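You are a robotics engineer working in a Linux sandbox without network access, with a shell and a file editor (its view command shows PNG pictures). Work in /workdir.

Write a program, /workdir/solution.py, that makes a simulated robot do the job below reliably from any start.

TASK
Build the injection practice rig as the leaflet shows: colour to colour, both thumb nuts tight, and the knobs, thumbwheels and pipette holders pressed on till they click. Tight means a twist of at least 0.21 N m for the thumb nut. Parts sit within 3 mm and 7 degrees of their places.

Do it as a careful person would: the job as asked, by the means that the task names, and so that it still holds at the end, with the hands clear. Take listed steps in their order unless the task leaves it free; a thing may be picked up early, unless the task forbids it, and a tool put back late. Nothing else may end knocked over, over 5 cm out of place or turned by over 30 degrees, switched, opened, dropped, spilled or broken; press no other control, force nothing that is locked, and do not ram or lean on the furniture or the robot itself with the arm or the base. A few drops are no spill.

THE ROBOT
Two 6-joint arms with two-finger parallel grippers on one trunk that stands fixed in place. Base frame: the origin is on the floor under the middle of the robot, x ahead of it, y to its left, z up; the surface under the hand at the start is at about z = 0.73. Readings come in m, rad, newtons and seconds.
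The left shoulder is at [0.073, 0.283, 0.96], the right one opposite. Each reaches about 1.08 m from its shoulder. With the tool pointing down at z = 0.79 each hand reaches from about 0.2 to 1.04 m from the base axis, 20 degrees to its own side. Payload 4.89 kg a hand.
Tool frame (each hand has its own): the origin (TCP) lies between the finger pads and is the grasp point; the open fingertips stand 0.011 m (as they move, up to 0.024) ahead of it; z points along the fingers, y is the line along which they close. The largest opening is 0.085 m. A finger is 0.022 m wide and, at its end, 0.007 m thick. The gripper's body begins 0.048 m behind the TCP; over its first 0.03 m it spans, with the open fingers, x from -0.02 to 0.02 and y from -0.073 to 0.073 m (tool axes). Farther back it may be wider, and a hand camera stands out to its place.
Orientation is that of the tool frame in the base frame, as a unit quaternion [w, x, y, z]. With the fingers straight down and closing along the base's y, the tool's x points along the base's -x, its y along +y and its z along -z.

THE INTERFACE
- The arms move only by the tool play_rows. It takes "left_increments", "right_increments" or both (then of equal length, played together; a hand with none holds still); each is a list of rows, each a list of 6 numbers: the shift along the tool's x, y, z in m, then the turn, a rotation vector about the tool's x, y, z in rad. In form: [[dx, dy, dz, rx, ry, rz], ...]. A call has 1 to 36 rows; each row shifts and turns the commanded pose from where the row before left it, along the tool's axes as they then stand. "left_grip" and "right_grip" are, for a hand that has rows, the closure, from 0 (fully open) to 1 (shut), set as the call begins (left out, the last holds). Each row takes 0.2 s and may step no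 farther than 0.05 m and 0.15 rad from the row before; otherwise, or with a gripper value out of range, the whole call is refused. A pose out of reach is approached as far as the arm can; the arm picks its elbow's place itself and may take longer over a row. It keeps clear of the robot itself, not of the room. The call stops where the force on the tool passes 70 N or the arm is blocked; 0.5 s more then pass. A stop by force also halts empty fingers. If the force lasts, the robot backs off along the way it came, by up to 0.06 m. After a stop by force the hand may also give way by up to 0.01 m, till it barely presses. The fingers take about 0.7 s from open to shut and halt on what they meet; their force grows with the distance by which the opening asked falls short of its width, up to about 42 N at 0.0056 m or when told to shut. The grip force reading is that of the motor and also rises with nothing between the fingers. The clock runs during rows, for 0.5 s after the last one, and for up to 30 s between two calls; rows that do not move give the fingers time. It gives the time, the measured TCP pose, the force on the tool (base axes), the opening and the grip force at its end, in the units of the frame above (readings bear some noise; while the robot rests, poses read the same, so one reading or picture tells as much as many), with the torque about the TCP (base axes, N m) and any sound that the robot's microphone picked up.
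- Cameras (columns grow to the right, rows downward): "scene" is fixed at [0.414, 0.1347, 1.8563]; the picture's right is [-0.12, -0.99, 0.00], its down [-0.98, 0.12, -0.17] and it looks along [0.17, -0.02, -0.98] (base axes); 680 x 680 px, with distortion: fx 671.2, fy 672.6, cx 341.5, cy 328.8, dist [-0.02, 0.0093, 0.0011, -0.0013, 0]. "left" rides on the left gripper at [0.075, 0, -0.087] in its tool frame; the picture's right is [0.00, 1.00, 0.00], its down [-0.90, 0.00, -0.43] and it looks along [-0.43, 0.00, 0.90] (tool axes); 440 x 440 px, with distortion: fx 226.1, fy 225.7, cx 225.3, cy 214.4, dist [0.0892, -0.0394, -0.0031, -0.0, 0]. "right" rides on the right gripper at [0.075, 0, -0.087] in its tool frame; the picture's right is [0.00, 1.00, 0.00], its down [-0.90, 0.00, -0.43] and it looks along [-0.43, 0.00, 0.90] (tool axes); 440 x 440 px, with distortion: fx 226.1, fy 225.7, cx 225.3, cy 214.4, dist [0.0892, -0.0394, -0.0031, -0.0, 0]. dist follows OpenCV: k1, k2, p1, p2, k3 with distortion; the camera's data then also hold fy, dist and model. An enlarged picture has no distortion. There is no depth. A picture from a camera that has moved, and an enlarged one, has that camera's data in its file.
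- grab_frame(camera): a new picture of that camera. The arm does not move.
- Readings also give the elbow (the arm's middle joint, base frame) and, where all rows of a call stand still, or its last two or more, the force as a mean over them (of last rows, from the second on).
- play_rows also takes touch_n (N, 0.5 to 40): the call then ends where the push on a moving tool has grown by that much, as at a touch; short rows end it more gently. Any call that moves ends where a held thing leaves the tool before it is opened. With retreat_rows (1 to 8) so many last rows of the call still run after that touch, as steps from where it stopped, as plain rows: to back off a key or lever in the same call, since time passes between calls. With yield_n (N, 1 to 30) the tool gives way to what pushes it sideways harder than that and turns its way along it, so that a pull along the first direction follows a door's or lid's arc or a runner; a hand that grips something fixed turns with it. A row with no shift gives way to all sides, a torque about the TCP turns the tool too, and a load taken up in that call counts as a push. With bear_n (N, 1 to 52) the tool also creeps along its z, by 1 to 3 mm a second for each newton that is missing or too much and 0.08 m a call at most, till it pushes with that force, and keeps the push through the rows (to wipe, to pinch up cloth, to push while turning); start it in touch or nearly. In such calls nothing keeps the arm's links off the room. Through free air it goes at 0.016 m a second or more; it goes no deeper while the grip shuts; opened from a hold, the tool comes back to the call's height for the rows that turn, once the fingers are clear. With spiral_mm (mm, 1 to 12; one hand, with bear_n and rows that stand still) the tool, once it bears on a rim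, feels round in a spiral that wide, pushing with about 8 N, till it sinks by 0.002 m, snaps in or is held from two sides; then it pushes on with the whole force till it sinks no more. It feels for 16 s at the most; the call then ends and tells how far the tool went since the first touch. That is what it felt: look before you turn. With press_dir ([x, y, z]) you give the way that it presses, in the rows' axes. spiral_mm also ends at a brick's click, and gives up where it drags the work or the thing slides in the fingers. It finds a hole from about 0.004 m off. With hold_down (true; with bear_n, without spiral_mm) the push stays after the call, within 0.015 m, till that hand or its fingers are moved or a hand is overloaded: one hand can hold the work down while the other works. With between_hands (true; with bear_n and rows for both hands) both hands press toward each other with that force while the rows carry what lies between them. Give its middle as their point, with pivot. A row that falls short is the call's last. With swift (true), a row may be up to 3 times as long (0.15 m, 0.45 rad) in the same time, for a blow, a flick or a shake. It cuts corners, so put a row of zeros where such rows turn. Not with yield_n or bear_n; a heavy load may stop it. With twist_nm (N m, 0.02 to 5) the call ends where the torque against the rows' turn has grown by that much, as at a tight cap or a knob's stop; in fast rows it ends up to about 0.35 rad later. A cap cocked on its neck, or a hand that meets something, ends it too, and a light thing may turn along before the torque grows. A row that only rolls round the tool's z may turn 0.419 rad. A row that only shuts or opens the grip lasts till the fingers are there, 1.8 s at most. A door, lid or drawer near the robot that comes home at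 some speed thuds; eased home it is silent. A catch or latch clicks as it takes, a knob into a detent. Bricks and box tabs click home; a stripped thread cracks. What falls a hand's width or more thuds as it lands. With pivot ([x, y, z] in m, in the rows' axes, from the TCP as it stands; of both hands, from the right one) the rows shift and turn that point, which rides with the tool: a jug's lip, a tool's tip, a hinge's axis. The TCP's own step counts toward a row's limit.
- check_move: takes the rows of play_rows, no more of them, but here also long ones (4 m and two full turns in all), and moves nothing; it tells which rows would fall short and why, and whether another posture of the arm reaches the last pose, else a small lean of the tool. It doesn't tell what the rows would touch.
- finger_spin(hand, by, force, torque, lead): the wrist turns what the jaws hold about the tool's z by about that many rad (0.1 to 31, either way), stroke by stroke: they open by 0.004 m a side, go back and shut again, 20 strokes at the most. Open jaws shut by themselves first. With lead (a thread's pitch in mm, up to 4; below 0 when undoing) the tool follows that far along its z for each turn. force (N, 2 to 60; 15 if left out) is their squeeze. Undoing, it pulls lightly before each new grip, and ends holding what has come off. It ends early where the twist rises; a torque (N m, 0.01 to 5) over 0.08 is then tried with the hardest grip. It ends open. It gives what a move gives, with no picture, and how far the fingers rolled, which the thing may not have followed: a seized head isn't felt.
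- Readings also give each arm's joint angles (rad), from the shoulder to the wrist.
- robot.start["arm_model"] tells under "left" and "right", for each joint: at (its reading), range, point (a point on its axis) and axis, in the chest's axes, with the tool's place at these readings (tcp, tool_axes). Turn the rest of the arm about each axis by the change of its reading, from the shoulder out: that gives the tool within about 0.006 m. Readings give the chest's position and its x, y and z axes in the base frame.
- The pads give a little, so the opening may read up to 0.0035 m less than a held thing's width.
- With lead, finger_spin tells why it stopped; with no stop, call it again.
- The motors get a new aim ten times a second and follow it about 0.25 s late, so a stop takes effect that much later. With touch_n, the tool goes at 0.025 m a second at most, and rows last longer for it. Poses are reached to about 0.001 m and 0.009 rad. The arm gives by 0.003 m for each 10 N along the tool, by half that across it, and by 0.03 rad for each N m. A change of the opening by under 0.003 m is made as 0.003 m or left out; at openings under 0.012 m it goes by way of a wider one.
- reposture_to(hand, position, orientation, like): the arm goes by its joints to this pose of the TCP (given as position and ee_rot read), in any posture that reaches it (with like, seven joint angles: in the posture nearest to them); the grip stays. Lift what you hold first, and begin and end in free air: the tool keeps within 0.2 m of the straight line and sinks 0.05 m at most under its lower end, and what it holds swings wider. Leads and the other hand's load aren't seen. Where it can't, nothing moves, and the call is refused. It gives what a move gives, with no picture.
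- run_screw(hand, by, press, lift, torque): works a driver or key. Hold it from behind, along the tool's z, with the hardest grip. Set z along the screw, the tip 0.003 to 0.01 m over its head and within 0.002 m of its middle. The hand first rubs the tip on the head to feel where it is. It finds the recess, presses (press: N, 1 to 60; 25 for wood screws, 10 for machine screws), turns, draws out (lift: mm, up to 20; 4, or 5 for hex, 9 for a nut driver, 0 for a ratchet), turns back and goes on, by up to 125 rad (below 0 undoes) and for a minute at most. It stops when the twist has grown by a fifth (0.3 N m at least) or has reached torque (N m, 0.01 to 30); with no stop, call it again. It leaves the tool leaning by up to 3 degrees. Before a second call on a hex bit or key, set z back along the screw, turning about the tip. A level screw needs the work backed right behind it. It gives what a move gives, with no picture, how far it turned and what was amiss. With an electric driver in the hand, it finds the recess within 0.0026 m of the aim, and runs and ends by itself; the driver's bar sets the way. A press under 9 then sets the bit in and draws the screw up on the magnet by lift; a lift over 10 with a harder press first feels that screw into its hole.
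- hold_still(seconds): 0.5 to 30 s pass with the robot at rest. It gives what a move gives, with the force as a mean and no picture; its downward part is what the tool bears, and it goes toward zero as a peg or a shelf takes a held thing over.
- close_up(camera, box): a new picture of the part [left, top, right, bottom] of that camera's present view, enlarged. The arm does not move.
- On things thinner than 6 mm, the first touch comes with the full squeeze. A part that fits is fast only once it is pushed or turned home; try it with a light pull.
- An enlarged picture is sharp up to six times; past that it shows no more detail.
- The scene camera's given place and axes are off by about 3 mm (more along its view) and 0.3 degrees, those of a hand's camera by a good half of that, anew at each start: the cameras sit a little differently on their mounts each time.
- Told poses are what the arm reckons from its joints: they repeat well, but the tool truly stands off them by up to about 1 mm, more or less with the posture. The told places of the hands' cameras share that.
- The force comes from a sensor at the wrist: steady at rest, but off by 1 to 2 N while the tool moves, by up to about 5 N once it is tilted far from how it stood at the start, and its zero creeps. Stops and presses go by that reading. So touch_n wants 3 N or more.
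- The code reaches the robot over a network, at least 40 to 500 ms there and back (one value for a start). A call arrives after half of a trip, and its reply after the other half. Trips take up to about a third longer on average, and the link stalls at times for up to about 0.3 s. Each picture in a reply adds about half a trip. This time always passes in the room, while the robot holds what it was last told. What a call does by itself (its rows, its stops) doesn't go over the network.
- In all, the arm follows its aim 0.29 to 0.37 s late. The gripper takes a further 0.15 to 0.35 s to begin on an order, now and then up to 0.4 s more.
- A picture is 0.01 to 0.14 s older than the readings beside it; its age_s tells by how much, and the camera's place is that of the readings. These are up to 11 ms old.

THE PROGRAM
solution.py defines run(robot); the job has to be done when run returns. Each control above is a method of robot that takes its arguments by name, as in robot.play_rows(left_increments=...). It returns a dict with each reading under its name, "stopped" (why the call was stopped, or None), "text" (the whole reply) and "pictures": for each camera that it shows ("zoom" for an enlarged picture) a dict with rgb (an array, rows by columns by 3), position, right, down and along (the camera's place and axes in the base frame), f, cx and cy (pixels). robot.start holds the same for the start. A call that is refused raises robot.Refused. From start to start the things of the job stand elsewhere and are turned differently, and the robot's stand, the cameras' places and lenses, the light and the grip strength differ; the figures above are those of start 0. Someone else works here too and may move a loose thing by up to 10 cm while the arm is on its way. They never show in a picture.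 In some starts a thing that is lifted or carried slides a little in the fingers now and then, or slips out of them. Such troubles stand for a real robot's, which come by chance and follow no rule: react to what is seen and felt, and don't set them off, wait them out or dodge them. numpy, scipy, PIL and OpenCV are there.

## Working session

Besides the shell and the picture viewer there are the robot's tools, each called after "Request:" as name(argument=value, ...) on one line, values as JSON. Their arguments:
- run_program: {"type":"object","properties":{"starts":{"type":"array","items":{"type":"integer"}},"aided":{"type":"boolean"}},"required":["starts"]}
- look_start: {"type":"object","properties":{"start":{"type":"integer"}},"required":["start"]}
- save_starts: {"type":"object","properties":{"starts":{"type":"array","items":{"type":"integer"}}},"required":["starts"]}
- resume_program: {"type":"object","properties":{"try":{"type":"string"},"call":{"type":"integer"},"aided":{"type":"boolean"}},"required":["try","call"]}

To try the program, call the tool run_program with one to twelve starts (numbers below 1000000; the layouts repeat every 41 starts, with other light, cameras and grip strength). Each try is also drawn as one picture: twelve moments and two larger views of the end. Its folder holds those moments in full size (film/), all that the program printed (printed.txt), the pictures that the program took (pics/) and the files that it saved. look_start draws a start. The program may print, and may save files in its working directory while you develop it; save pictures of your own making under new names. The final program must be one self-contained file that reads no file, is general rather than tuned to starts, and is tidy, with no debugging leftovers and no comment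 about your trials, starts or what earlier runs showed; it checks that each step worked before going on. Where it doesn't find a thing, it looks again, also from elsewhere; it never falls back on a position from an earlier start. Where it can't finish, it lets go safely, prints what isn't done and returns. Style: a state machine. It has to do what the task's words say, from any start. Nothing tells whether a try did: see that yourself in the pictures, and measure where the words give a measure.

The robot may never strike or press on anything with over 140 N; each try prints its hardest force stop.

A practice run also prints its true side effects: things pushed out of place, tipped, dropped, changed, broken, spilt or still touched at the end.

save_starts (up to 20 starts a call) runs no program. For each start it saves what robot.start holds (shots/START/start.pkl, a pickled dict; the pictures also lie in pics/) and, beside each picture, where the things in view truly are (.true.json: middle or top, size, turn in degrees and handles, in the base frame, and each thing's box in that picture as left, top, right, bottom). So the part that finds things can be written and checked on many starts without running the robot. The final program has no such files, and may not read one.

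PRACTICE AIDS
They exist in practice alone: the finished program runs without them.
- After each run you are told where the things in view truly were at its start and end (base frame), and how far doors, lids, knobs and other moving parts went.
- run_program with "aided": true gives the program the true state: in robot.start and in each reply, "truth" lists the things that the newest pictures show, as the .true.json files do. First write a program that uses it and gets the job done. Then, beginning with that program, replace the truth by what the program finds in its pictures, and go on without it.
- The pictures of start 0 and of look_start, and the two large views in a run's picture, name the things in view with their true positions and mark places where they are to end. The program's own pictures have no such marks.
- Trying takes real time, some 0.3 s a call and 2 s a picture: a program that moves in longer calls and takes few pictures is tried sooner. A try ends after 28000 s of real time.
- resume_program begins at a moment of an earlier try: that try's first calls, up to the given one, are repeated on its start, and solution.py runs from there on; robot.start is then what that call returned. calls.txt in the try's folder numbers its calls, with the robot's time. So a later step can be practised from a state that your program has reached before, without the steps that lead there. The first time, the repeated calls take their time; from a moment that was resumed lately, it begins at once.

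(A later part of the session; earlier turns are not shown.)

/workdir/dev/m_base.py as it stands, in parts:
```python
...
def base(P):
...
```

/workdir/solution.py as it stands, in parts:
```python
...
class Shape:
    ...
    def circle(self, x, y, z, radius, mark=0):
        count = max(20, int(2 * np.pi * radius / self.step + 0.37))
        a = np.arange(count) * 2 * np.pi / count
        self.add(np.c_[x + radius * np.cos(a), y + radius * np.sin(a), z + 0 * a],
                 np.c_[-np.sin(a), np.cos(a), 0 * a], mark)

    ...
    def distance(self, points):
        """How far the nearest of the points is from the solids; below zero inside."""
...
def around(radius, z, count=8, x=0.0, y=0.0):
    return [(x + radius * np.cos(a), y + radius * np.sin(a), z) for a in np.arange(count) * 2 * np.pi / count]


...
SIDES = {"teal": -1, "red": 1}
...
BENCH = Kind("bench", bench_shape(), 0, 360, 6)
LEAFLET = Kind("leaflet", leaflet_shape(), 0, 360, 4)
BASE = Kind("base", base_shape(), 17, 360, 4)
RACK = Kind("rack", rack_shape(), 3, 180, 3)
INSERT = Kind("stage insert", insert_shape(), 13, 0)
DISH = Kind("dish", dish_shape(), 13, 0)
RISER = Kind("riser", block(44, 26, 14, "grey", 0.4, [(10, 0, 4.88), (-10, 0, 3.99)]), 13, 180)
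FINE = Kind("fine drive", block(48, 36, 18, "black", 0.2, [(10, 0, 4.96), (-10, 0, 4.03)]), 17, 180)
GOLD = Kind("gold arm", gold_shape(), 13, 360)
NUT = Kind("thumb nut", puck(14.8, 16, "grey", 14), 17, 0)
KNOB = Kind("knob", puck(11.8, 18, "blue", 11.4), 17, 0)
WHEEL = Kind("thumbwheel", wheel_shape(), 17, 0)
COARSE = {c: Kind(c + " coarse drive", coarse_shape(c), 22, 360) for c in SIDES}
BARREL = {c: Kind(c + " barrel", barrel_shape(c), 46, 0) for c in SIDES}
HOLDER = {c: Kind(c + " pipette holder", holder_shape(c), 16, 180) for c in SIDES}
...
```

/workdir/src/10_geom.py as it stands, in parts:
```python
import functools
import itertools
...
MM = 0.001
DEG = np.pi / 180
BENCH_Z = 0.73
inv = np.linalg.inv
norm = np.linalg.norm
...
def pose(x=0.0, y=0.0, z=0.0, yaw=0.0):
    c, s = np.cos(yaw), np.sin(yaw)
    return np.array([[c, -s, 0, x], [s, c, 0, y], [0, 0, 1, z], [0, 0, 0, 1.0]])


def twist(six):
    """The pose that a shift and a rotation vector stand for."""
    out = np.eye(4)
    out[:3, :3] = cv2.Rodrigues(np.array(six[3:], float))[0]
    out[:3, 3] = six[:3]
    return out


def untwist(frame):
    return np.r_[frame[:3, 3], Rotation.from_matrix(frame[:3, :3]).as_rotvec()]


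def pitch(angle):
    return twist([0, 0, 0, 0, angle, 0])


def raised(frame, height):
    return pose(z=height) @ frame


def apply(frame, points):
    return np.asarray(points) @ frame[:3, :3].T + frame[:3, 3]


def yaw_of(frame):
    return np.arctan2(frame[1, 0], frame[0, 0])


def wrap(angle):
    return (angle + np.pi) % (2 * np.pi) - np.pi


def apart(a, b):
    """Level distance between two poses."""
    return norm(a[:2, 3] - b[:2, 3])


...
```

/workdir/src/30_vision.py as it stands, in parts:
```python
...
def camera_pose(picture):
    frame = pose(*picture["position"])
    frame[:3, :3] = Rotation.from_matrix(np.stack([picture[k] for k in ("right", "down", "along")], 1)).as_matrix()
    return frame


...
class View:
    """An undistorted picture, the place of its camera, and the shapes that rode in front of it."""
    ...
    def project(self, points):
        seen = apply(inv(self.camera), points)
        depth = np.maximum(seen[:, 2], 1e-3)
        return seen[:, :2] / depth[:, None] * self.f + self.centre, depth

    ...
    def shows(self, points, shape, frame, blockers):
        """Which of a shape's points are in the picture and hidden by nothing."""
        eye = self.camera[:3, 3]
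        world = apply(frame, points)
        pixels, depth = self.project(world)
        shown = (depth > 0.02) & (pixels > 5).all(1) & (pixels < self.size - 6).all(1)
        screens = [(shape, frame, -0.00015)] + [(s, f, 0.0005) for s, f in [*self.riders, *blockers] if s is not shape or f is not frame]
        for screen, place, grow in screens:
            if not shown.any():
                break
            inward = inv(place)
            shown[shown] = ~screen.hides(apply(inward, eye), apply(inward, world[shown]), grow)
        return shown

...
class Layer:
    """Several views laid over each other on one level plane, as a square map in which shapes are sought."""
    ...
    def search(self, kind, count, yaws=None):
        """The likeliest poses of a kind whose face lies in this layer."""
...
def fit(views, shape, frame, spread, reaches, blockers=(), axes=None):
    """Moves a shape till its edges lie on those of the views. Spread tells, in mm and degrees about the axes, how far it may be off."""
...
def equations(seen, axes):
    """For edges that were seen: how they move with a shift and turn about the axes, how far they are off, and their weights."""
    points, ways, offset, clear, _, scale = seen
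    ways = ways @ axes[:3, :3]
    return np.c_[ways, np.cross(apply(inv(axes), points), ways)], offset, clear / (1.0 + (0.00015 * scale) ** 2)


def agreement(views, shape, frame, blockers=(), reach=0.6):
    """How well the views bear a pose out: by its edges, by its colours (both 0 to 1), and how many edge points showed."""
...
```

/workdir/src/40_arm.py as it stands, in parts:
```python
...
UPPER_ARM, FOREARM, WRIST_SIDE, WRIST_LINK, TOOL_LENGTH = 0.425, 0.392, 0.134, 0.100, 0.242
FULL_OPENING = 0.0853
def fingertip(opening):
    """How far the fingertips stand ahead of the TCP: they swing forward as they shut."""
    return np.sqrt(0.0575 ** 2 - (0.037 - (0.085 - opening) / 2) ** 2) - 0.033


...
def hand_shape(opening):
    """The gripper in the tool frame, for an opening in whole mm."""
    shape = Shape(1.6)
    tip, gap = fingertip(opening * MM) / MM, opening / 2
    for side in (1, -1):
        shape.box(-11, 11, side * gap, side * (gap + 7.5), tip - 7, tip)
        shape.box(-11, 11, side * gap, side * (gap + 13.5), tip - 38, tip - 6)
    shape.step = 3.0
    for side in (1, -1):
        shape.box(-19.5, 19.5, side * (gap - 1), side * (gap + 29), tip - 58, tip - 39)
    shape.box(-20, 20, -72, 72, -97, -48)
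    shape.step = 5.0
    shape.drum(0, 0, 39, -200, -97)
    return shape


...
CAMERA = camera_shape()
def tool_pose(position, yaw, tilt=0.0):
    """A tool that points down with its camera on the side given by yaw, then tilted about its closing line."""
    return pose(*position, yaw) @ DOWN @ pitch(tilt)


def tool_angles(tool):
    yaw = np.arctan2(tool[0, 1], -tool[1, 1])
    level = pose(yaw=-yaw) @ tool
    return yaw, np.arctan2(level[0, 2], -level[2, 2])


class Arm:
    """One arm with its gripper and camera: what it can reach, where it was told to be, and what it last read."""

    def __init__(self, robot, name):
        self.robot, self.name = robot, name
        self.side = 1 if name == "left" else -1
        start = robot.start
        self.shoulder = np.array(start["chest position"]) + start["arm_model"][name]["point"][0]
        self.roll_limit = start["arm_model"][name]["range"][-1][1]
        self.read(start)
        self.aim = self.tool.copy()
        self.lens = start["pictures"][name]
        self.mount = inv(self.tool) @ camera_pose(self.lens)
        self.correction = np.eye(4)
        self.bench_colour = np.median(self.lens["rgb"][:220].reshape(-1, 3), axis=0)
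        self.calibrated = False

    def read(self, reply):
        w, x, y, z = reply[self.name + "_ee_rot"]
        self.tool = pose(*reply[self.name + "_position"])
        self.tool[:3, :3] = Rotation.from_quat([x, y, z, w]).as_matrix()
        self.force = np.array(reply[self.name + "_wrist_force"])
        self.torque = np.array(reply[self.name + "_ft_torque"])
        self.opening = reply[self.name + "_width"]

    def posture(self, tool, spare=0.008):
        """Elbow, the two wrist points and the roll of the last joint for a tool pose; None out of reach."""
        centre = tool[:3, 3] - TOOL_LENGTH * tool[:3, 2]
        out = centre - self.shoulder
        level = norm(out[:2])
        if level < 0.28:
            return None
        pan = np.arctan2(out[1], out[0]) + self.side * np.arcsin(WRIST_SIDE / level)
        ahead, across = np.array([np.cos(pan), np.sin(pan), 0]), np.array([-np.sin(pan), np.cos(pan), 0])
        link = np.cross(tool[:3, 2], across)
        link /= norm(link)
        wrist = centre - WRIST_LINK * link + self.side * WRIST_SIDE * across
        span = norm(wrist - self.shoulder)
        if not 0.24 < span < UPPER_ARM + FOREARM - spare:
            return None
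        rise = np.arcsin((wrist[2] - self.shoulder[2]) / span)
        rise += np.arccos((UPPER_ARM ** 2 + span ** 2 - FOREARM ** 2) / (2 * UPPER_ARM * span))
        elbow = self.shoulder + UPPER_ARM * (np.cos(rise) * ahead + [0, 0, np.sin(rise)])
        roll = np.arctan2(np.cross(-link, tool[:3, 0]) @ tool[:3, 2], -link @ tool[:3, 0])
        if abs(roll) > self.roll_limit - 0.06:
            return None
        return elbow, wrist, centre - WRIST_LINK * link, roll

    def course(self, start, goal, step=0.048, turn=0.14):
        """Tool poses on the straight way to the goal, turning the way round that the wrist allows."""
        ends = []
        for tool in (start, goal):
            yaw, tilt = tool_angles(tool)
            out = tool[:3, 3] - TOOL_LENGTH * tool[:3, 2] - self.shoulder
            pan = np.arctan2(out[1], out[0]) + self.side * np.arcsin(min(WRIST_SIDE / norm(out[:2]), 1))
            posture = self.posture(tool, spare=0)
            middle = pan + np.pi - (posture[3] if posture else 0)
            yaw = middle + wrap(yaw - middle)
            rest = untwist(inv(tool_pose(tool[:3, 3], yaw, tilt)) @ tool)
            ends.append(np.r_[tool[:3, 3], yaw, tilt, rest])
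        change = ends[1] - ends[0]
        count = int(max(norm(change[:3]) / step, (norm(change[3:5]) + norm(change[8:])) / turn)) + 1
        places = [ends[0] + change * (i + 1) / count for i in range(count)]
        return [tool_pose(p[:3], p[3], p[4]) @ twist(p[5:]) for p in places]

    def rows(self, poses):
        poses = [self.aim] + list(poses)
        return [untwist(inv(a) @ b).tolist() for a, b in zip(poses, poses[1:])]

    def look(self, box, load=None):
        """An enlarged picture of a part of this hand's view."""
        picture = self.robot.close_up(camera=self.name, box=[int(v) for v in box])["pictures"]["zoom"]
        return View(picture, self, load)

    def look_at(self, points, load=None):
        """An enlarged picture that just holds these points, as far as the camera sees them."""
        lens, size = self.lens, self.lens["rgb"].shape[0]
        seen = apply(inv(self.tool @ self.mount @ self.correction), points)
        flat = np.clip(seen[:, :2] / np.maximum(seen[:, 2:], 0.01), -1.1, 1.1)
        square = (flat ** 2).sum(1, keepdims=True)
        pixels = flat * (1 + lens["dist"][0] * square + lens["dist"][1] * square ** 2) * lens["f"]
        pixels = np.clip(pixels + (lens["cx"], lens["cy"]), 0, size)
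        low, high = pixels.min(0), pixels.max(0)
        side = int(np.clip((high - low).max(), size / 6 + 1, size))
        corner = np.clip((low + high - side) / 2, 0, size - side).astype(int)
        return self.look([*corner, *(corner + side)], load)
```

```bash
cd /workdir && python - <<'E'
s=open('/workdir/src/40_arm.py').read()
a=s.index('class Arm:')
s=s[:a]+'''class Arm:
    """One arm with its gripper and camera: what it can reach, where it was told to be, and what it last read."""

    def __init__(self, robot, name):
        self.robot, self.name = robot, name
        self.side = 1 if name == "left" else -1
        start = robot.start
        self.shoulder = np.array(start["chest position"]) + start["arm_model"][name]["point"][0]
        self.roll_limit = start["arm_model"][name]["range"][-1][1]
        self.read(start)
        self.aim = self.tool.copy()
        self.lens = start["pictures"][name]
        self.mount = inv(self.tool) @ camera_pose(self.lens)
        self.correction = np.eye(4)
        self.rest = tool_pose([0.42, 0.3 * self.side, 1.27], np.pi)
        self.load = None

    def read(self, reply):
        w, x, y, z = reply[self.name + "_ee_rot"]
        self.tool = pose(*reply[self.name + "_position"])
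        self.tool[:3, :3] = Rotation.from_quat([x, y, z, w]).as_matrix()
        self.force = np.array(reply[self.name + "_wrist_force"])
        self.opening = reply[self.name + "_width"]
        self.stopped, self.text = reply["stopped"], reply["text"]

    def posture(self, tool, spare=0.008):
        """Elbow, the two wrist points and the roll of the last joint for a tool pose; None out of reach."""
        centre = tool[:3, 3] - TOOL_LENGTH * tool[:3, 2]
        out = centre - self.shoulder
        level = norm(out[:2])
        if level < 0.28:
            return None
        pan = np.arctan2(out[1], out[0]) + self.side * np.arcsin(WRIST_SIDE / level)
        ahead, across = np.array([np.cos(pan), np.sin(pan), 0]), np.array([-np.sin(pan), np.cos(pan), 0])
        link = np.cross(tool[:3, 2], across)
        link /= norm(link)
        wrist = centre - WRIST_LINK * link + self.side * WRIST_SIDE * across
        span = norm(wrist - self.shoulder)
        if not 0.24 < span < UPPER_ARM + FOREARM - spare:
            return None
        rise = np.arcsin((wrist[2] - self.shoulder[2]) / span)
        rise += np.arccos((UPPER_ARM ** 2 + span ** 2 - FOREARM ** 2) / (2 * UPPER_ARM * span))
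        elbow = self.shoulder + UPPER_ARM * (np.cos(rise) * ahead + [0, 0, np.sin(rise)])
        roll = np.arctan2(np.cross(-link, tool[:3, 0]) @ tool[:3, 2], -link @ tool[:3, 0])
        if abs(roll) > self.roll_limit - 7 * spare:
            return None
        return elbow, wrist, centre - WRIST_LINK * link, roll

    def course(self, start, goal, step=0.048, turn=0.14):
        """Tool poses on the straight way to the goal, turning the way round that the wrist allows."""
        ends = []
        for tool in (start, goal):
            yaw, tilt = tool_angles(tool)
            out = tool[:3, 3] - TOOL_LENGTH * tool[:3, 2] - self.shoulder
            pan = np.arctan2(out[1], out[0]) + self.side * np.arcsin(min(WRIST_SIDE / norm(out[:2]), 1))
            posture = self.posture(tool, spare=0)
            middle = pan + np.pi - (posture[3] if posture else 0)
            yaw = middle + wrap(yaw - middle)
            rest = untwist(inv(tool_pose(tool[:3, 3], yaw, tilt)) @ tool)
            ends.append(np.r_[tool[:3, 3], yaw, tilt, rest])
        change = ends[1] - ends[0]
        count = int(max(norm(change[:3]) / step, (norm(change[3:5]) + norm(change[8:])) / turn)) + 1
        places = [ends[0] + change * (i + 1) / count for i in range(count)]
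        return [tool_pose(p[:3], p[3], p[4]) @ twist(p[5:]) for p in places]

    def play(self, poses, opening=None, **options):
        """Goes through the poses; tells whether it got to the last one unhindered."""
        if opening is not None:
            options[self.name + "_grip"] = float(np.clip(1 - opening / FULL_OPENING, 0, 1))
        for first in range(0, len(poses), 36):
            chain = [self.aim, *poses[first:first + 36]]
            options[self.name + "_increments"] = [untwist(inv(a) @ b).tolist() for a, b in zip(chain, chain[1:])]
            self.read(self.robot.play_rows(**options))
            self.aim = chain[-1]
            if self.stopped or "bear_n" in options:
                self.aim = self.tool.copy()
            if self.stopped:
                return False
        return True

    def move(self, *goals, step=0.048, **options):
        """Goes straight from goal to goal, pausing at each."""
        poses = [self.aim]
        for goal in goals:
            poses += self.course(poses[-1], goal, step) + [goal]
        return self.play(poses[1:], **options)

    def lower(self, goal, touch):
        """Goes straight down to the goal; tells whether it touched something first."""
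        way = self.course(self.aim, goal, 0.01)
        if self.play(way, touch_n=touch):
            return False
        self.aim = raised(goal, self.tool[2, 3] - goal[2, 3])
        return True

    def grip(self, opening):
        self.play([self.aim], opening)

    def look(self, box=None):
        """An enlarged picture of a part of this hand's view, or of all of it."""
        box = [0, 0, *self.lens["rgb"].shape[:2]] if box is None else [int(v) for v in box]
        picture = self.robot.close_up(camera=self.name, box=box)["pictures"]["zoom"]
        return View(picture, self, [(hand_shape(round(self.opening / MM)), self.tool)])

    def look_at(self, points):
        """An enlarged picture that just holds these points, as far as the camera sees them."""
        lens, size = self.lens, len(self.lens["rgb"])
        seen = apply(inv(self.tool @ self.mount @ self.correction), points)
        flat = np.clip(seen[:, :2] / np.maximum(seen[:, 2:], 0.01), -1.1, 1.1)
        square = (flat ** 2).sum(1, keepdims=True)
        pixels = flat * (1 + lens["dist"][0] * square + lens["dist"][1] * square ** 2) * lens["f"]
        pixels = np.clip(pixels + (lens["cx"], lens["cy"]), 0, size)
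        low, high = pixels.min(0), pixels.max(0)
        side = int(np.clip((high - low).max(), size / 6 + 1, size))
        corner = np.clip((low + high - side) / 2, 0, size - side).astype(int)
        return self.look([*corner, *(corner + side)])
'''
s=s.replace('''    shape.box(-20, 20, -72, 72, -97, -48)
''','''    shape.box(-20, 20, -min(gap + 41, 72), min(gap + 41, 72), -62, -48)
    shape.box(-20, 20, -64 - gap / 5, 64 + gap / 5, -97, -62)
''')
open('/workdir/src/40_arm.py','w').write(s)
s=open('/workdir/src/30_vision.py').read()
s=s.replace("[(s, f, 0.0005) for s, f in [*self.riders, *blockers] if s is not shape or f is not frame]","[(s, f, 0.0005) for s, f in [*self.riders, *blockers]]")
s+='''

def calibrate(arm, views, shape, frame, blockers=()):
    """Finds how a hand's camera truly sits, together with the pose of a thing that it saw from several sides."""
    stiffness = 1 / (np.array([20, 20, 0.1, 0.02, 0.02, 5, 2, 2, 2, 0.25, 0.25, 0.25]) * np.repeat([MM, DEG] * 2, 3)) ** 2
    change, first = np.r_[np.zeros(6), untwist(arm.correction)], frame
    for reach in (5, 4, 3, 2, 1.5, 1, 0.7, 0.7):
        normal, pull = np.diag(stiffness), -stiffness * change
        for view in views:
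            seen = view.edges(shape, frame, reach * MM, blockers)
            if seen:
                slopes, offset, weight = equations(seen, frame)
                slopes = np.c_[slopes, -equations(seen, view.camera)[0]]
                normal += slopes.T @ (slopes * weight[:, None])
                pull += slopes.T @ (weight * offset)
        change = change + np.linalg.solve(normal, pull)
        frame, arm.correction = first @ twist(change[:6]), twist(change[6:])
    return frame
'''
open('/workdir/src/30_vision.py','w').write(s)
E
cat > src/50_room.py <<'E'


# ---------------------------------------------------------------- the room and the free space in it

LEFT_WALL, BACK_WALL = 0.822, 0.82
AMPLE = 0.03


class Thing:
    def __init__(self, kind, frame):
        self.kind, self.frame = kind, frame
        self.seated = False

    def surroundings(self, margin):
        """Points round the thing, for framing a picture of it."""
        skin = self.kind.shape.skin
        return apply(self.frame, list(itertools.product(*zip(skin.min(0) - margin, skin.max(0) + margin))))


class Room:
    """Where everything stands, and how near a pose of an arm comes to it."""

    def __init__(self, bench, leaflet):
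        self.bench, self.leaflet = bench, leaflet
        self.things = []

    def blockers(self, but=()):
        return [(t.kind.shape, t.frame) for t in self.things if t not in but]

    def to_fixtures(self, points):
        inside = apply(inv(self.bench), points)
        walls = min(LEFT_WALL - inside[:, 1].max(), BACK_WALL - inside[:, 0].max())
        return min(walls - 0.004, LEAFLET.shape.distance(apply(inv(self.leaflet), points)), inside[:, 2].min() + 0.01)

    def to_things(self, points, but=()):
        least = AMPLE
        points = points[points[:, 2] < BENCH_Z + 0.16]
        for thing in self.things:
            near = points[norm(points[:, :2] - thing.frame[:2, 3], axis=1) < thing.kind.shape.radius + least]
            if len(near) and thing not in but:
                least = min(least, thing.kind.shape.distance(apply(inv(thing.frame), near)))
        return least

    def clearance(self, arm, tool, opening, but=(), load=None):
        """The least gap round an arm at this pose, up to AMPLE; below zero if it hits something or does not reach."""
        posture = arm.posture(tool)
        if posture is None:
            return -1.0
        joints = [*posture[:3], tool[:3, 3] - TOOL_LENGTH * tool[:3, 2]]
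        links = np.vstack([np.linspace(a, b, 4) for a, b in zip(joints, joints[1:])])
        least = min(self.to_fixtures(links) - 0.06, links[:, 2].min() - BENCH_Z - 0.15)
        if least < 0:
            return least
        skin = [hand_shape(round(opening / MM)).skin, CAMERA.skin] + ([] if load is None else [load])
        points = apply(tool, np.vstack(skin))
        return min(least, self.to_fixtures(points), self.to_things(points, but))

    def route(self, arm, goal, opening, but=(), load=None):
        """Corners of a low, free way from where the arm is to the goal; None if there is none."""
        start = arm.aim
        hub = np.array([0.55, 0.2 * arm.side, 0])
        ends = [(end[:3, 3], min(self.clearance(arm, end, opening, but, load), 0.018) - 0.004) for end in (start, goal)]

        def is_free(a, b):
            for tool in arm.course(a, b, 0.025, 0.2):
                need = min(0.014, *(gap + 0.1 * norm(tool[:3, 3] - end) for end, gap in ends))
                if self.clearance(arm, tool, opening, but, load) < max(need, -0.02):
                    return False
            return True

        def away(end, height, pull):
            way = (hub - end[:3, 3]) * (1, 1, 0)
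            return pose(*(way * min(pull / (norm(way) + 1e-6), 1) + (0, 0, max(height - end[2, 3], 0)))) @ end

        if is_free(start, goal):
            return [goal]
        low = min(start[2, 3], goal[2, 3])
        for pull in (0, 0.06, 0.15, 0.4):
            for height in low + np.array([0.03, 0.06, 0.09, 0.12, 0.16, 0.22, 0.3]):
                for before, after in dict.fromkeys([(pull, 0), (0, pull), (pull, pull)]):
                    corners = [start, away(start, height, before), away(goal, height, after), goal]
                    if all(is_free(corners[i], corners[i + 1]) for i in (1, 0, 2)):
                        return [b for a, b in zip(corners, corners[1:]) if not np.allclose(a, b)]
        return None

    def viewpoint(self, arm, target, distance, yaw, keep_yaw=0.3):
        """A free pose that points the tool at the target, as upright and as near this yaw as can be."""
        choices = itertools.product(np.arange(-180, 180, 20) * DEG, np.arange(-45, 46, 7.5) * DEG)
        for turn, tilt in sorted(choices, key=lambda c: keep_yaw * abs(c[0]) + abs(c[1])):
            tool = tool_pose(target, yaw + turn, tilt) @ pose(z=-distance)
            if self.clearance(arm, tool, FULL_OPENING) > 0.02:
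                return tool
        return None


def grasp_pose(kind, yaw, tilt, height, shift=0.0, skew=0.0):
    """The tool round a thing, in the thing's frame, with the lower corner of its fingertips at this height."""
    tool = tool_pose([0, 0, 0], yaw + skew, tilt)
    corner = np.array([-0.011 * np.sign(tilt), 0, fingertip(kind.widths[yaw])])
    middle = apply(tool, corner * (min(0.7, 2 * abs(tilt)), 1, 1))
    tool[:3, 3] = shift * np.cos(yaw) - middle[0], shift * np.sin(yaw) - middle[1], height - apply(tool, corner)[2]
    return tool
E
cat > src/60_job.py <<'E'


# ---------------------------------------------------------------- the job

class Step:
    """One part of the leaflet: its kind, the step that it stands on (None for the base) and its place on that."""

    def __init__(self, kind, side, support, x, y, z, yaw=0.0):
        self.kind, self.side, self.support = kind, side, support
        self.place = pose(x * MM, y * MM, z * MM, yaw)
        self.thing = None
        self.name = kind.name + (f" on the {side} side" if side else "")


def leaflet_steps():
    insert = Step(INSERT, None, None, 0, 30, 17.5)
    rows = []
    for colour, s in SIDES.items():
        outward = 0 if s > 0 else np.pi
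        coarse = Step(COARSE[colour], colour, None, 131 * s, 13, 29)
        gold = Step(GOLD, colour, None, 119 * s, 30, 69, outward)
        barrel = Step(BARREL[colour], colour, None, 70 * s, -42, 15.5)
        rows.append([Step(RISER, colour, None, 130 * s, 30, 15, outward), coarse,
                     Step(FINE, colour, None, 130 * s, 30, 51, outward), gold,
                     Step(NUT, colour, None, 140 * s, 30, 81), Step(KNOB, colour, coarse, 9 * s, -19, 22),
                     Step(HOLDER[colour], colour, gold, -33, 0, 12, np.pi), barrel,
                     Step(WHEEL, colour, barrel, 0, 0, 46)])
    return [insert, Step(DISH, None, insert, 0, 0, 11), *itertools.chain(*zip(*rows))]


class Grasp:
    """A way to take a thing: the arm, the tool in the thing's frame, the jaws' opening on the way in, and what they will hold."""

    def __init__(self, arm, tool, width, opening):
        self.arm, self.tool, self.width, self.opening = arm, tool, width, min(opening, FULL_OPENING)
        self.spot = None


class Trouble(Exception):
    """Something that the job cannot get past."""


ON_BENCH = (3, 3, 0.3, 0.1, 0.1, 5)
HOVER = 0.05


class Job:
    """The state machine. Each state is a method that does one thing, checks it, and returns the next state."""

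    def __init__(self, robot):
        self.robot = robot
        self.arms = [Arm(robot, "left"), Arm(robot, "right")]
        self.arm = self.room = self.base = self.step = self.thing = self.grasp = self.held = None
        self.steps = leaflet_steps()
        self.tries = collections.Counter()

    def run(self, state=None):
        state = state or self.look_round
        while state:
            try:
                state = state()
            except Trouble as trouble:
                print("stopping:", trouble)
                state = None

    # ------------------------------------------------------------ helpers

    def use(self, arm):
        """Makes this the working arm, with the other one out of its way."""
        for other in self.arms:
            if other is not arm and norm(other.tool[:3, 3] - other.rest[:3, 3]) > 0.02:
                self.arm, other.aim = other, other.tool.copy()
                self.travel(other.rest)
        if arm is not self.arm:
            self.arm, arm.aim = arm, arm.tool.copy()

    def travel(self, goal, opening=None):
        arm = self.arm
        load = None if self.held is None else apply(self.held, self.thing.kind.shape.skin)
        but = () if self.held is None else (self.thing,)
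        corners = self.room.route(arm, goal, max(opening or 0, arm.opening), but, load)
        if corners is None:
            raise Trouble("no free way")
        return arm.move(*corners, opening=opening)

    def seat(self, step):
        support = step.support
        if support is None:
            return self.base.frame @ step.place
        return (support.thing.frame if support.thing and support.thing.seated else self.seat(support)) @ step.place

    def candidates(self, kind, views, middle, half, count, yaws=None, layers=None, but=()):
        """Poses of a kind near a place, each fitted to the views and with its merit, best first."""
        layers = {} if layers is None else layers
        key = round(middle[2] + kind.face, 4), kind.cell
        if key not in layers:
            layers[key] = Layer(views, (*middle[:2], key[0]), half, kind.cell)
        blockers = self.room.blockers(but)
        found = []
        for frame, _ in layers[key].search(kind, count, yaws):
            for flip in (0, np.pi) if kind in (RISER, FINE) else (0,):
                fitted = fit(views, kind.shape, frame @ pose(yaw=flip), ON_BENCH, np.array([2, 1.2, 0.7, 0.5]) * kind.cell / 0.0015, blockers)
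                edges, colours, _ = agreement(views, kind.shape, fitted, blockers, 0.4 * kind.cell / MM)
                found.append((edges * min(0.4 + 1.5 * colours, 1), fitted))
        return sorted(found, key=lambda f: -f[0])

    # ------------------------------------------------------------ states: taking stock

    def look_round(self):
        """Finds the bench, and with it the walls, and the leaflet, before anything moves."""
        size = len(self.robot.start["pictures"]["scene"]["rgb"])
        views = [View(self.robot.close_up(camera="scene", box=[0, 0, size, size])["pictures"]["zoom"])]
        views += [arm.look() for arm in self.arms]
        frame = Layer(views, (0.55, 0.15, BENCH_Z), 0.8, BENCH.cell).search(BENCH, 1, np.arange(-20, 20, 0.7) * DEG)[0][0]
        bench = fit(views, BENCH.shape, frame, (10, 10, 0.1, 0.01, 0.01, 1), (10, 6, 4, 4))
        layer = Layer(views, apply(bench, [0.58, 0.37, LEAFLET.face]), 0.15, LEAFLET.cell)
        lines = layer.search(LEAFLET, 8, yaw_of(bench) + np.arange(-18, 18, 0.7) * DEG)
        frames = [fit(views, LEAFLET.shape, frame @ pose(y=slide), (5, 20, 0.1, 0.01, 0.01, 1), (12, 6, 4, 4))
                  for frame, _ in lines for slide in (-0.016, 0, 0.016)]
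        self.room = Room(bench, max(frames, key=lambda f: agreement(views, LEAFLET.shape, f, reach=4)[0]))
        return self.survey

    def survey(self):
        room, views = self.room, []
        for arm, y in zip(self.arms[::-1], (0.14, 0.58)):
            self.use(arm)
            for x in (0.18, 0.54):
                self.travel(room.viewpoint(arm, apply(room.bench, [x, y, 0]), 0.33, np.pi))
                for dx, dy in itertools.product((-0.09, 0.09), (-0.11, 0.11)):
                    tile = [(x + dx + i, y + dy + j, 0.01) for i in (-0.125, 0.125) for j in (-0.135, 0.135)]
                    views.append(arm.look_at(apply(room.bench, tile)))
        middle = apply(room.bench, [0.36, 0.36, 0])
        self.base = Thing(BASE, self.candidates(BASE, views, middle, 0.42, 2)[0][1])
        for arm in self.arms:
            self.use(arm)
            close = []
            for yaw in (110, 180, 250):
                self.travel(room.viewpoint(arm, apply(self.base.frame, [0, 0, 0.015]), 0.21, yaw * DEG, 3))
                close.append(arm.look_at(self.base.surroundings(0)))
            self.base.frame = calibrate(arm, close, BASE.shape, self.base.frame)
            views += close
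        room.leaflet = fit(views, LEAFLET.shape, room.leaflet, (5, 8, 0.1, 0.01, 0.01, 1), (8, 5, 3, 2))
        room.things.append(self.base)
        rack = Thing(RACK, self.candidates(RACK, views, middle, 0.42, 4)[0][1])
        room.things.append(rack)
        ends = [rack.frame @ pose(yaw=flip) @ pose(-0.097, 0, 0.06) for flip in (0, np.pi)]
        for kind in HOLDER.values():
            found = []
            for end in ends:
                for frame, _ in Layer(views, apply(end, [0, 0, kind.face]), 0.04, kind.cell).search(kind, 2, yaw_of(end) + np.arange(-15, 16, 5) * DEG):
                    frame = fit(views, kind.shape, frame @ pitch(5 * DEG), (3, 3, 2, 1, 3, 5), (2.5, 1.5, 1, 0.7))
                    edges, colours, _ = agreement(views, kind.shape, frame)
                    found.append((edges * colours, frame))
            room.things.append(Thing(kind, max(found, key=lambda f: f[0])[1]))
        wanted = collections.Counter(step.kind for step in self.steps if step.kind not in HOLDER.values())
        layers, found = {}, []
        for kind, count in wanted.items():
            found += [(merit, kind, frame) for merit, frame in self.candidates(kind, views, middle, 0.46, count + 4, layers=layers)]
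        for merit, kind, frame in sorted(found, key=lambda f: -f[0]):
            skin = apply(frame, kind.shape.skin)
            if wanted[kind] and merit > 0.4 and room.to_things(skin) > -0.001 and room.to_fixtures(skin) > 0:
                wanted[kind] -= 1
                room.things.append(Thing(kind, frame))
        self.trace('survey', found=found, missing=[k.name for k in +wanted])
        return self.next_step

    # ------------------------------------------------------------ states: one part

    def next_step(self):
        self.step = next((s for s in self.steps if not (s.thing and s.thing.seated)), None)
        if self.step is None:
            return self.finish
        loose = [t for t in self.room.things if t.kind is self.step.kind and not t.seated]
        if not loose:
            raise Trouble("missing " + self.step.name)
        self.thing = self.step.thing = min(loose, key=lambda t: SIDES.get(self.step.side, 0) * t.frame[1, 3])
        self.tries.clear()
        return self.plan

    def seat_tools(self, arm, held, opening):
        """The ways in which the held part can stand on its seat, each with its merit and the part's turn there; best first."""
        kind, seat = self.step.kind, self.seat(self.step)
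        but = [self.thing] + ([self.base] if self.step.support is None and kind.depth > 0.02 else [])
        ways = []
        for turn in np.arange(0, 360, 30) * DEG if kind.is_round else (0,):
            tool = seat @ pose(yaw=turn) @ inv(held)
            gap = min(self.room.clearance(arm, raised(tool, h), opening, [*but, *self.supports()]) for h in (0, kind.depth + HOVER))
            if gap > 0.002:
                ways.append((min(gap, 0.012) / 0.012 - 0.1 * abs(arm.posture(tool)[3]), turn))
        return sorted(ways, reverse=True)

    def supports(self):
        """What the fingers are meant to come close to when the part goes on."""
        if self.step.kind in (INSERT, DISH):
            return [self.base, self.steps[0].thing]
        return [s.thing for s in self.steps if s.thing and s.side == self.step.side and s.kind is GOLD and self.step.kind is not KNOB] + (
            [self.step.support.thing] if self.step.support else [])

    def grasp_gap(self, grasp, frame):
        return min(self.room.clearance(grasp.arm, raised(frame @ grasp.tool, h), grasp.opening, [self.thing]) for h in (0, HOVER))

    def direct_grasp(self, frame):
        """The best upright grasp with which the part can go straight to its seat."""
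        kind, best = self.step.kind, (-np.inf, None)
        tilts = (0,)
        for arm, (yaw, width), tilt in itertools.product(self.arms, kind.widths.items(), tilts):
            grasp = Grasp(arm, grasp_pose(kind, yaw, tilt, kind.grip), width, width + 0.014)
            gap = self.grasp_gap(grasp, frame)
            if gap > 0.003:
                merit = min(gap, 0.012) / 0.012 + 0.3 * (arm is self.arm) - 10 * width - 0.1 * abs(arm.posture(frame @ grasp.tool)[3])
                if merit + 1 > best[0]:
                    ways = self.seat_tools(arm, inv(grasp.tool), width + 0.008)
                    if ways and merit + ways[0][0] > best[0]:
                        best = merit + ways[0][0], grasp
        return best[1]

    def staging_grasp(self):
        """A grasp, tilted if need be, and a free spot to which it can bring the part within easy reach."""
        kind, frame = self.step.kind, self.thing.frame
        height = kind.grip if kind.face > 0.04 else 0.002
        skews, shifts = ((0,), (0,)) if kind.is_round else (np.array([0, -10, 10, -20, 20]) * DEG, (0, -0.01, 0.01))
        choices = itertools.product(self.arms, kind.widths, np.arange(-20, 56, 5) * DEG, shifts, skews, (0.014, 0.007))
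        priced = sorted(((abs(c[2]) + 15 * abs(c[3]) + 3 * abs(c[4]) + 20 * (0.014 - c[5]) + 2 * kind.widths[c[1]], i, c)
                         for i, c in enumerate(choices)))
        ranked = []
        for cost, i, (arm, yaw, tilt, shift, skew, room) in priced:
            if ranked and 1 - cost < max(ranked)[0] - 0.2:
                break
            width = kind.widths[yaw] / np.cos(skew) + 0.022 * abs(np.tan(skew))
            grasp = Grasp(arm, grasp_pose(kind, yaw, tilt, height, shift, skew), width, width + room)
            gap = self.grasp_gap(grasp, frame)
            if gap > 0.0005 and width + 0.006 < FULL_OPENING:
                ranked.append((min(gap, 0.008) / 0.008 - cost, -i, grasp))
        for _, _, grasp in sorted(ranked, reverse=True)[:6]:
            grasp.spot = self.free_spot(grasp)
            if grasp.spot is not None:
                return grasp
        return None

    def free_spot(self, grasp):
        """The nearest clear place on the bench where this grasp can set the part down and an upright one can take it."""
        kind, frame = self.step.kind, self.thing.frame
        places = [apply(self.room.bench, (x, y, 0)) for x in np.arange(0.07, 0.5, 0.03) for y in np.arange(0.04, 0.64, 0.03)]
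        ring = np.array(around(kind.shape.radius / MM, 5, 16) + [(0, 0, 5)]) * MM
        for room in (0.025, 0.012):
            for place in sorted(places, key=lambda p: norm(p[:2] - frame[:2, 3]))[:None]:
                if self.room.to_things(ring + place, [self.thing]) > room:
                    for turn in (0, 0.7, -0.7):
                        spot = pose(*place, yaw_of(frame) + turn)
                        if self.grasp_gap(grasp, spot) > 0.006 and all(
                                self.direct_grasp(pose(*slack) @ spot) for slack in ((0.008, 0.008), (0.008, -0.008))):
                            return spot
        return None

    def plan(self):
        self.grasp = self.direct_grasp(self.thing.frame) or self.staging_grasp()
        if self.grasp is None:
            raise Trouble("no way to take the " + self.step.name)
        return self.approach

    def approach(self):
        thing, grasp, kind = self.thing, self.grasp, self.step.kind
        self.use(grasp.arm)
        self.travel(raised(thing.frame @ grasp.tool, HOVER), grasp.opening)
        views = [self.arm.look_at(thing.surroundings(0.012))]
        if kind in HOLDER.values():
            frame = fit(views, kind.shape, thing.frame, (2, 2, 1, 1, 2, 3), (2, 1.2, 0.7, 0.5))
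            found = [(agreement(views, kind.shape, frame)[0], frame)]
        else:
            found = self.candidates(kind, views, (*thing.frame[:2, 3], BENCH_Z), kind.shape.radius + 0.015, 2, but=[thing])
        self.trace('approach', views=views, found=found)
        if not found or found[0][0] < 0.35:
            raise Trouble("lost sight of the " + self.step.name)
        frame = found[0][1]
        if kind.is_round:
            frame = pose(*frame[:3, 3], yaw_of(thing.frame))
        turned = abs(wrap(yaw_of(frame) - yaw_of(thing.frame)))
        moved, thing.frame = apart(frame, thing.frame), frame
        return self.plan if moved > 0.006 or turned > 0.15 else self.take

    def take(self):
        arm, grasp = self.arm, self.grasp
        tool = self.thing.frame @ grasp.tool
        arm.move(raised(tool, self.step.kind.face + 0.004 - self.step.kind.grip))
        if arm.lower(tool, 6):
            raise Trouble("touched on the way down")
        arm.grip(grasp.width - 0.004 if self.step.kind is DISH else 0)
        self.held = inv(grasp.tool)
        self.trace('gripped')
        arm.move(raised(tool, 0.03), step=0.015)
        return self.carry if grasp.spot is None else self.set_down

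    def in_hand(self, views):
        kind = self.step.kind
        frame = fit(views, kind.shape, self.arm.tool @ self.held, (2, 0.5, 1, 0.5, 2, 0.5), (2, 1.2, 0.7, 0.5, 0.4),
                    axes=self.arm.tool)
        merit = agreement(views, kind.shape, frame)[0]
        self.trace('in hand', views=views, found=[(merit, frame)], shift=untwist(inv(self.arm.tool) @ frame @ inv(self.held)))
        self.held = inv(self.arm.tool) @ frame
        self.thing.frame = frame

    def set_down(self):
        arm, grasp = self.arm, self.grasp
        tool = grasp.spot @ grasp.tool
        self.travel(raised(tool, 0.02))
        arm.lower(raised(tool, -0.002), 4)
        arm.grip(grasp.opening)
        self.thing.frame, self.held = grasp.spot, None
        arm.move(raised(tool, HOVER))
        return self.plan

    def carry(self):
        ways = self.seat_tools(self.arm, self.held, self.grasp.width + 0.008)
        self.turn = ways[0][1]
        self.travel(raised(self.seat(self.step) @ pose(yaw=self.turn) @ inv(self.held), self.step.kind.depth + 0.03))
        return self.align

    def shift_base(self, frame):
        change = frame @ inv(self.base.frame)
        for thing in self.room.things:
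            if thing.seated or thing is self.base:
                thing.frame = change @ thing.frame

    def align(self):
        arm, step, kind = self.arm, self.step, self.step.kind
        self.thing.frame = arm.tool @ self.held
        mouth = Thing(kind, raised(self.seat(step), kind.depth - kind.face))
        views = [arm.look_at(self.base.surroundings(0)),
                 arm.look_at(np.vstack([self.thing.surroundings(0.004), mouth.surroundings(0)]))]
        self.in_hand(views[1:])
        blockers = self.room.blockers([self.base])
        frame = fit(views, BASE.shape, self.base.frame, (2, 2, 0.7, 0.1, 0.1, 0.7), (3, 2, 1, 0.7, 0.5), blockers)
        self.trace('base', views=views, shape=BASE.shape, blockers=blockers, found=[(agreement(views, BASE.shape, frame, blockers)[0], frame)], shift=untwist(inv(self.base.frame) @ frame))
        self.shift_base(frame)
        if step.support:
            support = step.support.thing
            blockers = self.room.blockers([support])
            frame = fit(views, support.kind.shape, support.frame, (0.7, 0.7, 0.2, 0.3, 0.3, 1.5), (1.5, 1, 0.7, 0.5), blockers)
            self.trace('support', views=views[1:], shape=support.kind.shape, blockers=blockers, found=[(agreement(views, support.kind.shape, frame, blockers)[0], frame)], shift=untwist(inv(support.frame) @ frame))
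            support.frame = frame
        return self.insert

    def insert(self):
        arm, kind = self.arm, self.step.kind
        seat = self.seat(self.step)
        tool = pose(*seat[:3, 3], yaw_of(seat) + self.turn) @ inv(self.held)
        arm.move(raised(tool, kind.depth + 0.004))
        self.trace('above', shift=untwist(inv(arm.aim) @ arm.tool))
        touched = arm.lower(raised(tool, -0.003), 8)
        short = arm.tool[2, 3] - tool[2, 3]
        self.trace('lowered', touched=touched, short=short * 1000, force=arm.force, shift=untwist(inv(arm.aim) @ arm.tool))
        if kind.fix == "press":
            return self.press
        if kind.fix == "screw":
            return self.screw
        if short > 0.002:
            raise Trouble("stuck")
        return self.release

    def press(self):
        arm = self.arm
        z = arm.tool[2, 3]
        for force in (20, 35, 50):
            arm.play([arm.aim] * 6, bear_n=force)
            self.trace('pressed', force=arm.force, sank=(z - arm.tool[2, 3]) * 1000, text=arm.text.split('chest axes')[1][50:])
            if 'click' in arm.text:
                break
        return self.release

    def screw(self):
        arm = self.arm
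        z = arm.tool[2, 3]
        for _ in range(3):
            arm.read(self.robot.finger_spin(hand=arm.name, by=25, force=20, torque=0.3, lead=1.5))
            arm.aim = arm.tool.copy()
            self.trace('spun', force=arm.force, sank=(z - arm.tool[2, 3]) * 1000, text=arm.text.split('chest axes')[1][50:])
            if arm.stopped:
                break
        return self.release

    def release(self):
        arm = self.arm
        arm.grip(self.grasp.width + 0.008)
        self.thing.frame, self.held = self.seat(self.step), None
        arm.move(raised(arm.aim, HOVER), step=0.02)
        return self.verify

    def verify(self):
        thing, kind = self.thing, self.step.kind
        views = [self.arm.look_at(thing.surroundings(0.008))]
        blockers = self.room.blockers([thing])
        frame = fit(views, kind.shape, thing.frame, (1, 1, 1.5, 1, 1, 2), (2, 1.2, 0.7, 0.5), blockers)
        self.trace('verify', views=views, blockers=blockers, found=[(agreement(views, kind.shape, frame, blockers)[0], frame)], shift=untwist(inv(thing.frame) @ frame))
        thing.frame, thing.seated = frame, True
        return self.next_step

    def finish(self):
        self.use(None)
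        return None


def run(robot):
    Job(robot).run()
E
sed -i 's/^import functools/import collections\nimport functools/' src/10_geom.py
cat > dev/hook.py <<'E'


import pickle, time, traceback, os
_LOG = open('trace.txt', 'w'); _N = [0, 0]
def _fmt(v):
    if isinstance(v, np.ndarray): return '[' + ' '.join(f'{x:.2f}' for x in v.ravel()) + ']'
    if isinstance(v, float): return f'{v:.2f}'
    return str(v).replace('\n', ' | ')
def _overlay(view, shape, frame, blockers, size=440):
    im = cv2.resize(np.clip(view.image, 0, 255).astype(np.uint8)[:, :, ::-1], (size, size)); k = size / view.size
    s = view.edges(shape, frame, 0.0006, blockers) if frame is not None else None
    if s:
        for p, c in zip(view.project(s[0])[0], s[3]):
            cv2.circle(im, tuple((((p + 0.5) * k - 0.5) * 16).astype(int).tolist()), 14, (0, 255, 0) if c > 0.4 else (255, 0, 255), -1, cv2.LINE_AA, 4)
    return im
def _trace(self, tag, views=(), found=None, shape=None, blockers=(), shift=None, **k):
    _N[0] += 1
    out = f'  {_N[0]:3d} {tag}'
    if tag == 'survey':
        out += ' ' + ' '.join(f'{kd.name[:9]}:{m:.2f}' for m, kd, f in sorted(found, key=lambda f: (f[1].name, -f[0])) if m > 0.35)
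        out += '\n      ' + '; '.join(f'{t.kind.name} {t.frame[0,3]*1000:.1f} {t.frame[1,3]*1000:.1f} {(t.frame[2,3]-BENCH_Z)*1000:.1f} {yaw_of(t.frame)/DEG:.1f}' for t in self.room.things)
        out += '\n      ' + ' '.join(_fmt(untwist(a.correction) / np.repeat([MM, DEG], 3)) for a in self.arms)
    elif found is not None: out += ' merit ' + ' '.join(f'{f[0]:.2f}' for f in found[:3])
    if shift is not None: out += ' shift ' + _fmt(shift / np.repeat([MM, DEG], 3))
    if tag == 'gripped': out += f' {self.arm.name} width {self.arm.opening*1000:.1f} of {self.grasp.width*1000:.0f} angles {_fmt(np.array(tool_angles(self.arm.tool))/DEG)} force {self.arm.force}'
    out += ''.join(f' {a}={_fmt(b)}' for a, b in k.items())
    print(out, file=_LOG, flush=True)
    for i, v in enumerate(views):
        im = _overlay(v, shape or self.step.kind.shape, found[0][1] if found else None, blockers)
        cv2.putText(im, f'{_N[0]} {tag}', (3, 14), 0, 0.5, (0, 255, 255), 1)
        cv2.imwrite(f't{_N[0]:03d}_{i}.jpg', im, [cv2.IMWRITE_JPEG_QUALITY, 90])
Job.trace = _trace
class _Spy:
    def __init__(s, robot): s.__dict__.update(r=robot, start=robot.start, Refused=robot.Refused, t=0.0)
    def __getattr__(s, name):
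        def call(**k):
            r = getattr(s.r, name)(**k); _N[1] += 1; s.__dict__['t'] = r.get('t', s.t)
            snd = [l for l in r['text'].split('\n') if 'sound' in l or 'heard' in l]
            if snd or (r.get('stopped') and 'as much as was asked' not in r['stopped']): print(f'      !! call {_N[1]} {name}: {r.get("stopped")} {snd}', file=_LOG, flush=True)
            return r
        return call
def _wrap(name):
    f = getattr(Job, name)
    def g(self):
        if name == 'next_step':
            print(f'== call {_N[1]} t={self.robot.t:.0f} cpu={time.process_time():.0f}', next((s.name for s in self.steps if not (s.thing and s.thing.seated)), None), file=_LOG, flush=True)
        return f(self)
    g.__name__ = name; setattr(Job, name, g)
_wrap('next_step')
def run(robot):
    try: Job(_Spy(robot)).run()
    except Exception:
        traceback.print_exc(file=_LOG); print(traceback.format_exc()[-600:])
    _LOG.flush()
E
cat > build.sh <<'E'
#!/bin/bash
cd /workdir; cat src/*.py "$@" > solution.py; python -m py_compile solution.py
E
chmod +x build.sh; ./build.sh dev/hook.py
```

```text
(no output)
```

Request:
run_program(starts=[1], aided=true)

```text
start 1: the program ran to its end; ended at 78 s after 50 calls; force stops 0; side effects: icsi insert is still touched; picture: runs/009_start1/film.png
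truly, at the start (base frame, m): injection rig base middle [0.62, 0.281, 0.776], turned -85.0 degrees; riser block middle [0.441, 0.307, 0.737], turned 151.0 degrees; teal coarse drive middle [0.422, 0.485, 0.745], turned -163.0 degrees; fine drive middle [0.468, 0.222, 0.739], turned -29.0 degrees; gold holder arm middle [0.889, 0.618, 0.74], turned 129.0 degrees; teal injector barrel middle [0.674, 0.495, 0.757], turned -106.0 degrees; riser block middle [0.629, -0.013, 0.737], turned 24.0 degrees; red coarse drive middle [0.469, 0.058, 0.745], turned -70.0 degrees; fine drive middle [0.839, -0.024, 0.739], turned 46.0 degrees; gold holder arm middle [0.441, -0.047, 0.74], turned -83.0 degrees; red injector barrel middle [0.55, 0.042, 0.757], turned 162.0 degrees; round stage insert middle [0.457, 0.604, 0.737], turned 37.0 degrees; practice dish middle [0.711, -0.046, 0.736], turned -173.0 degrees; thumb nut middle [0.747, 0.505, 0.738], turned 108.0 degrees; blue drive knob middle [0.594, 0.582, 0.739], turned -160.0 degrees; black injector thumbwheel middle [0.698, 0.577, 0.738], turned 174.0 degrees
truly, at the end (base frame, m): injection rig base middle [0.62, 0.281, 0.776], turned -85.0 degrees; riser block middle [0.441, 0.307, 0.737], turned 151.0 degrees; teal coarse drive middle [0.422, 0.485, 0.745], turned -163.0 degrees; fine drive middle [0.468, 0.222, 0.739], turned -29.0 degrees; gold holder arm middle [0.889, 0.618, 0.74], turned 129.0 degrees; teal injector barrel middle [0.674, 0.495, 0.757], turned -106.0 degrees; riser block middle [0.629, -0.013, 0.737], turned 24.0 degrees; red coarse drive middle [0.469, 0.058, 0.745], turned -70.0 degrees; fine drive middle [0.839, -0.024, 0.739], turned 46.0 degrees; gold holder arm middle [0.441, -0.047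, 0.74], turned -83.0 degrees; red injector barrel middle [0.55, 0.042, 0.757], turned 162.0 degrees; round stage insert middle [0.65, 0.284, 0.759], turned -18.0 degrees; practice dish middle [0.711, -0.046, 0.736], turned -173.0 degrees; thumb nut middle [0.747, 0.505, 0.738], turned 108.0 degrees; blue drive knob middle [0.594, 0.582, 0.739], turned -160.0 degrees; black injector thumbwheel middle [0.698, 0.577, 0.738], turned 174.0 degrees
stopping: stuck
```

```bash
cd /workdir && cat > tmp/sh.py <<'E'
import sys,glob,cv2,numpy as np
d=glob.glob('/workdir/runs/'+sys.argv[1]+'*')[0] if not sys.argv[1].startswith('/') else sys.argv[1]
fs=[]
for a in sys.argv[2:]:
    lo,hi=(a.split('-')+[a])[:2]
    for i in range(int(lo),int(hi)+1): fs+=sorted(glob.glob(f'{d}/t{i:03d}_*.jpg'))
ims=[cv2.imread(f) for f in fs][:16]; c=min(4,len(ims))
while len(ims)%c: ims.append(ims[0]*0)
cv2.imwrite('/workdir/tmp/a.png',np.vstack([np.hstack(ims[i:i+c]) for i in range(0,len(ims),c)]))
E
cat runs/009_start1/trace.txt; python tmp/sh.py 009 1-9
```

```text
    1 survey dish:0.85 dish:0.80 dish:0.59 dish:0.56 dish:0.48 fine driv:0.91 fine driv:0.88 fine driv:0.85 fine driv:0.80 fine driv:0.49 fine driv:0.49 gold arm:0.95 gold arm:0.87 gold arm:0.58 gold arm:0.58 gold arm:0.56 gold arm:0.48 knob:0.93 knob:0.89 knob:0.48 knob:0.39 knob:0.38 red barre:0.74 red coars:0.92 red coars:0.35 riser:0.87 riser:0.82 riser:0.81 riser:0.76 riser:0.57 riser:0.57 stage ins:0.86 stage ins:0.39 stage ins:0.37 teal barr:0.77 teal coar:0.97 teal coar:0.50 thumb nut:0.86 thumb nut:0.82 thumb nut:0.69 thumb nut:0.51 thumb nut:0.39 thumb nut:0.38 thumbwhee:0.89 thumbwhee:0.87 thumbwhee:0.53
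      base 620.2 281.0 -1.5 -84.4; rack 757.3 296.1 -0.3 108.0; teal pipette holder 726.5 385.6 58.7 -72.6; red pipette holder 783.8 206.4 59.2 112.4; teal coarse drive 422.2 485.5 -1.5 -163.1; gold arm 887.8 618.7 -1.0 -50.5; knob 801.4 70.2 -1.6 -0.0; red coarse drive 469.3 58.4 -1.5 -70.6; fine drive 840.0 -23.9 -1.9 -133.3; knob 593.3 583.2 -1.5 0.0; thumbwheel 458.9 142.1 -1.2 -0.0; fine drive 839.9 -23.9 -1.9 46.7; gold arm 440.9 -46.5 -1.2 96.6; riser 629.2 -12.1 -1.2 -155.6; thumbwheel 697.4 577.5 -1.4 -0.0; stage insert 455.6 604.6 -0.8 0.0; thumb nut 746.7 505.9 -1.8 -2.7; dish 711.9 -45.8 -1.7 -0.0; thumb nut 687.0 45.5 -2.5 -0.0; riser 629.2 -12.1 -1.2 24.6; teal barrel 673.5 495.6 -1.6 -0.0; red barrel 550.4 42.9 -1.3 -0.0
      [-3.03 -2.20 2.02 -0.08 0.11 0.12] [0.45 -0.72 2.52 0.15 0.01 -0.04] missing=[]
== call 38 t=43 cpu=20 stage insert
    2 approach merit 0.84 0.19
    3 gripped left width 57.8 of 58 angles [-134.97 -0.26] force [-0.4 -0.4 -0.1]
    4 in hand merit 0.76 shift [0.30 0.26 1.92 -0.18 -0.15 0.00]
    5 base merit 0.91 shift [0.34 0.22 0.41 -0.09 0.01 0.19]
    6 above shift [0.99 2.21 -0.96 -0.17 -0.04 0.06]
    7 lowered shift [0.21 1.22 -0.00 0.07 0.06 0.06] touched=True short=4.46 force=[-1.10 -2.70 -1.70]
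```

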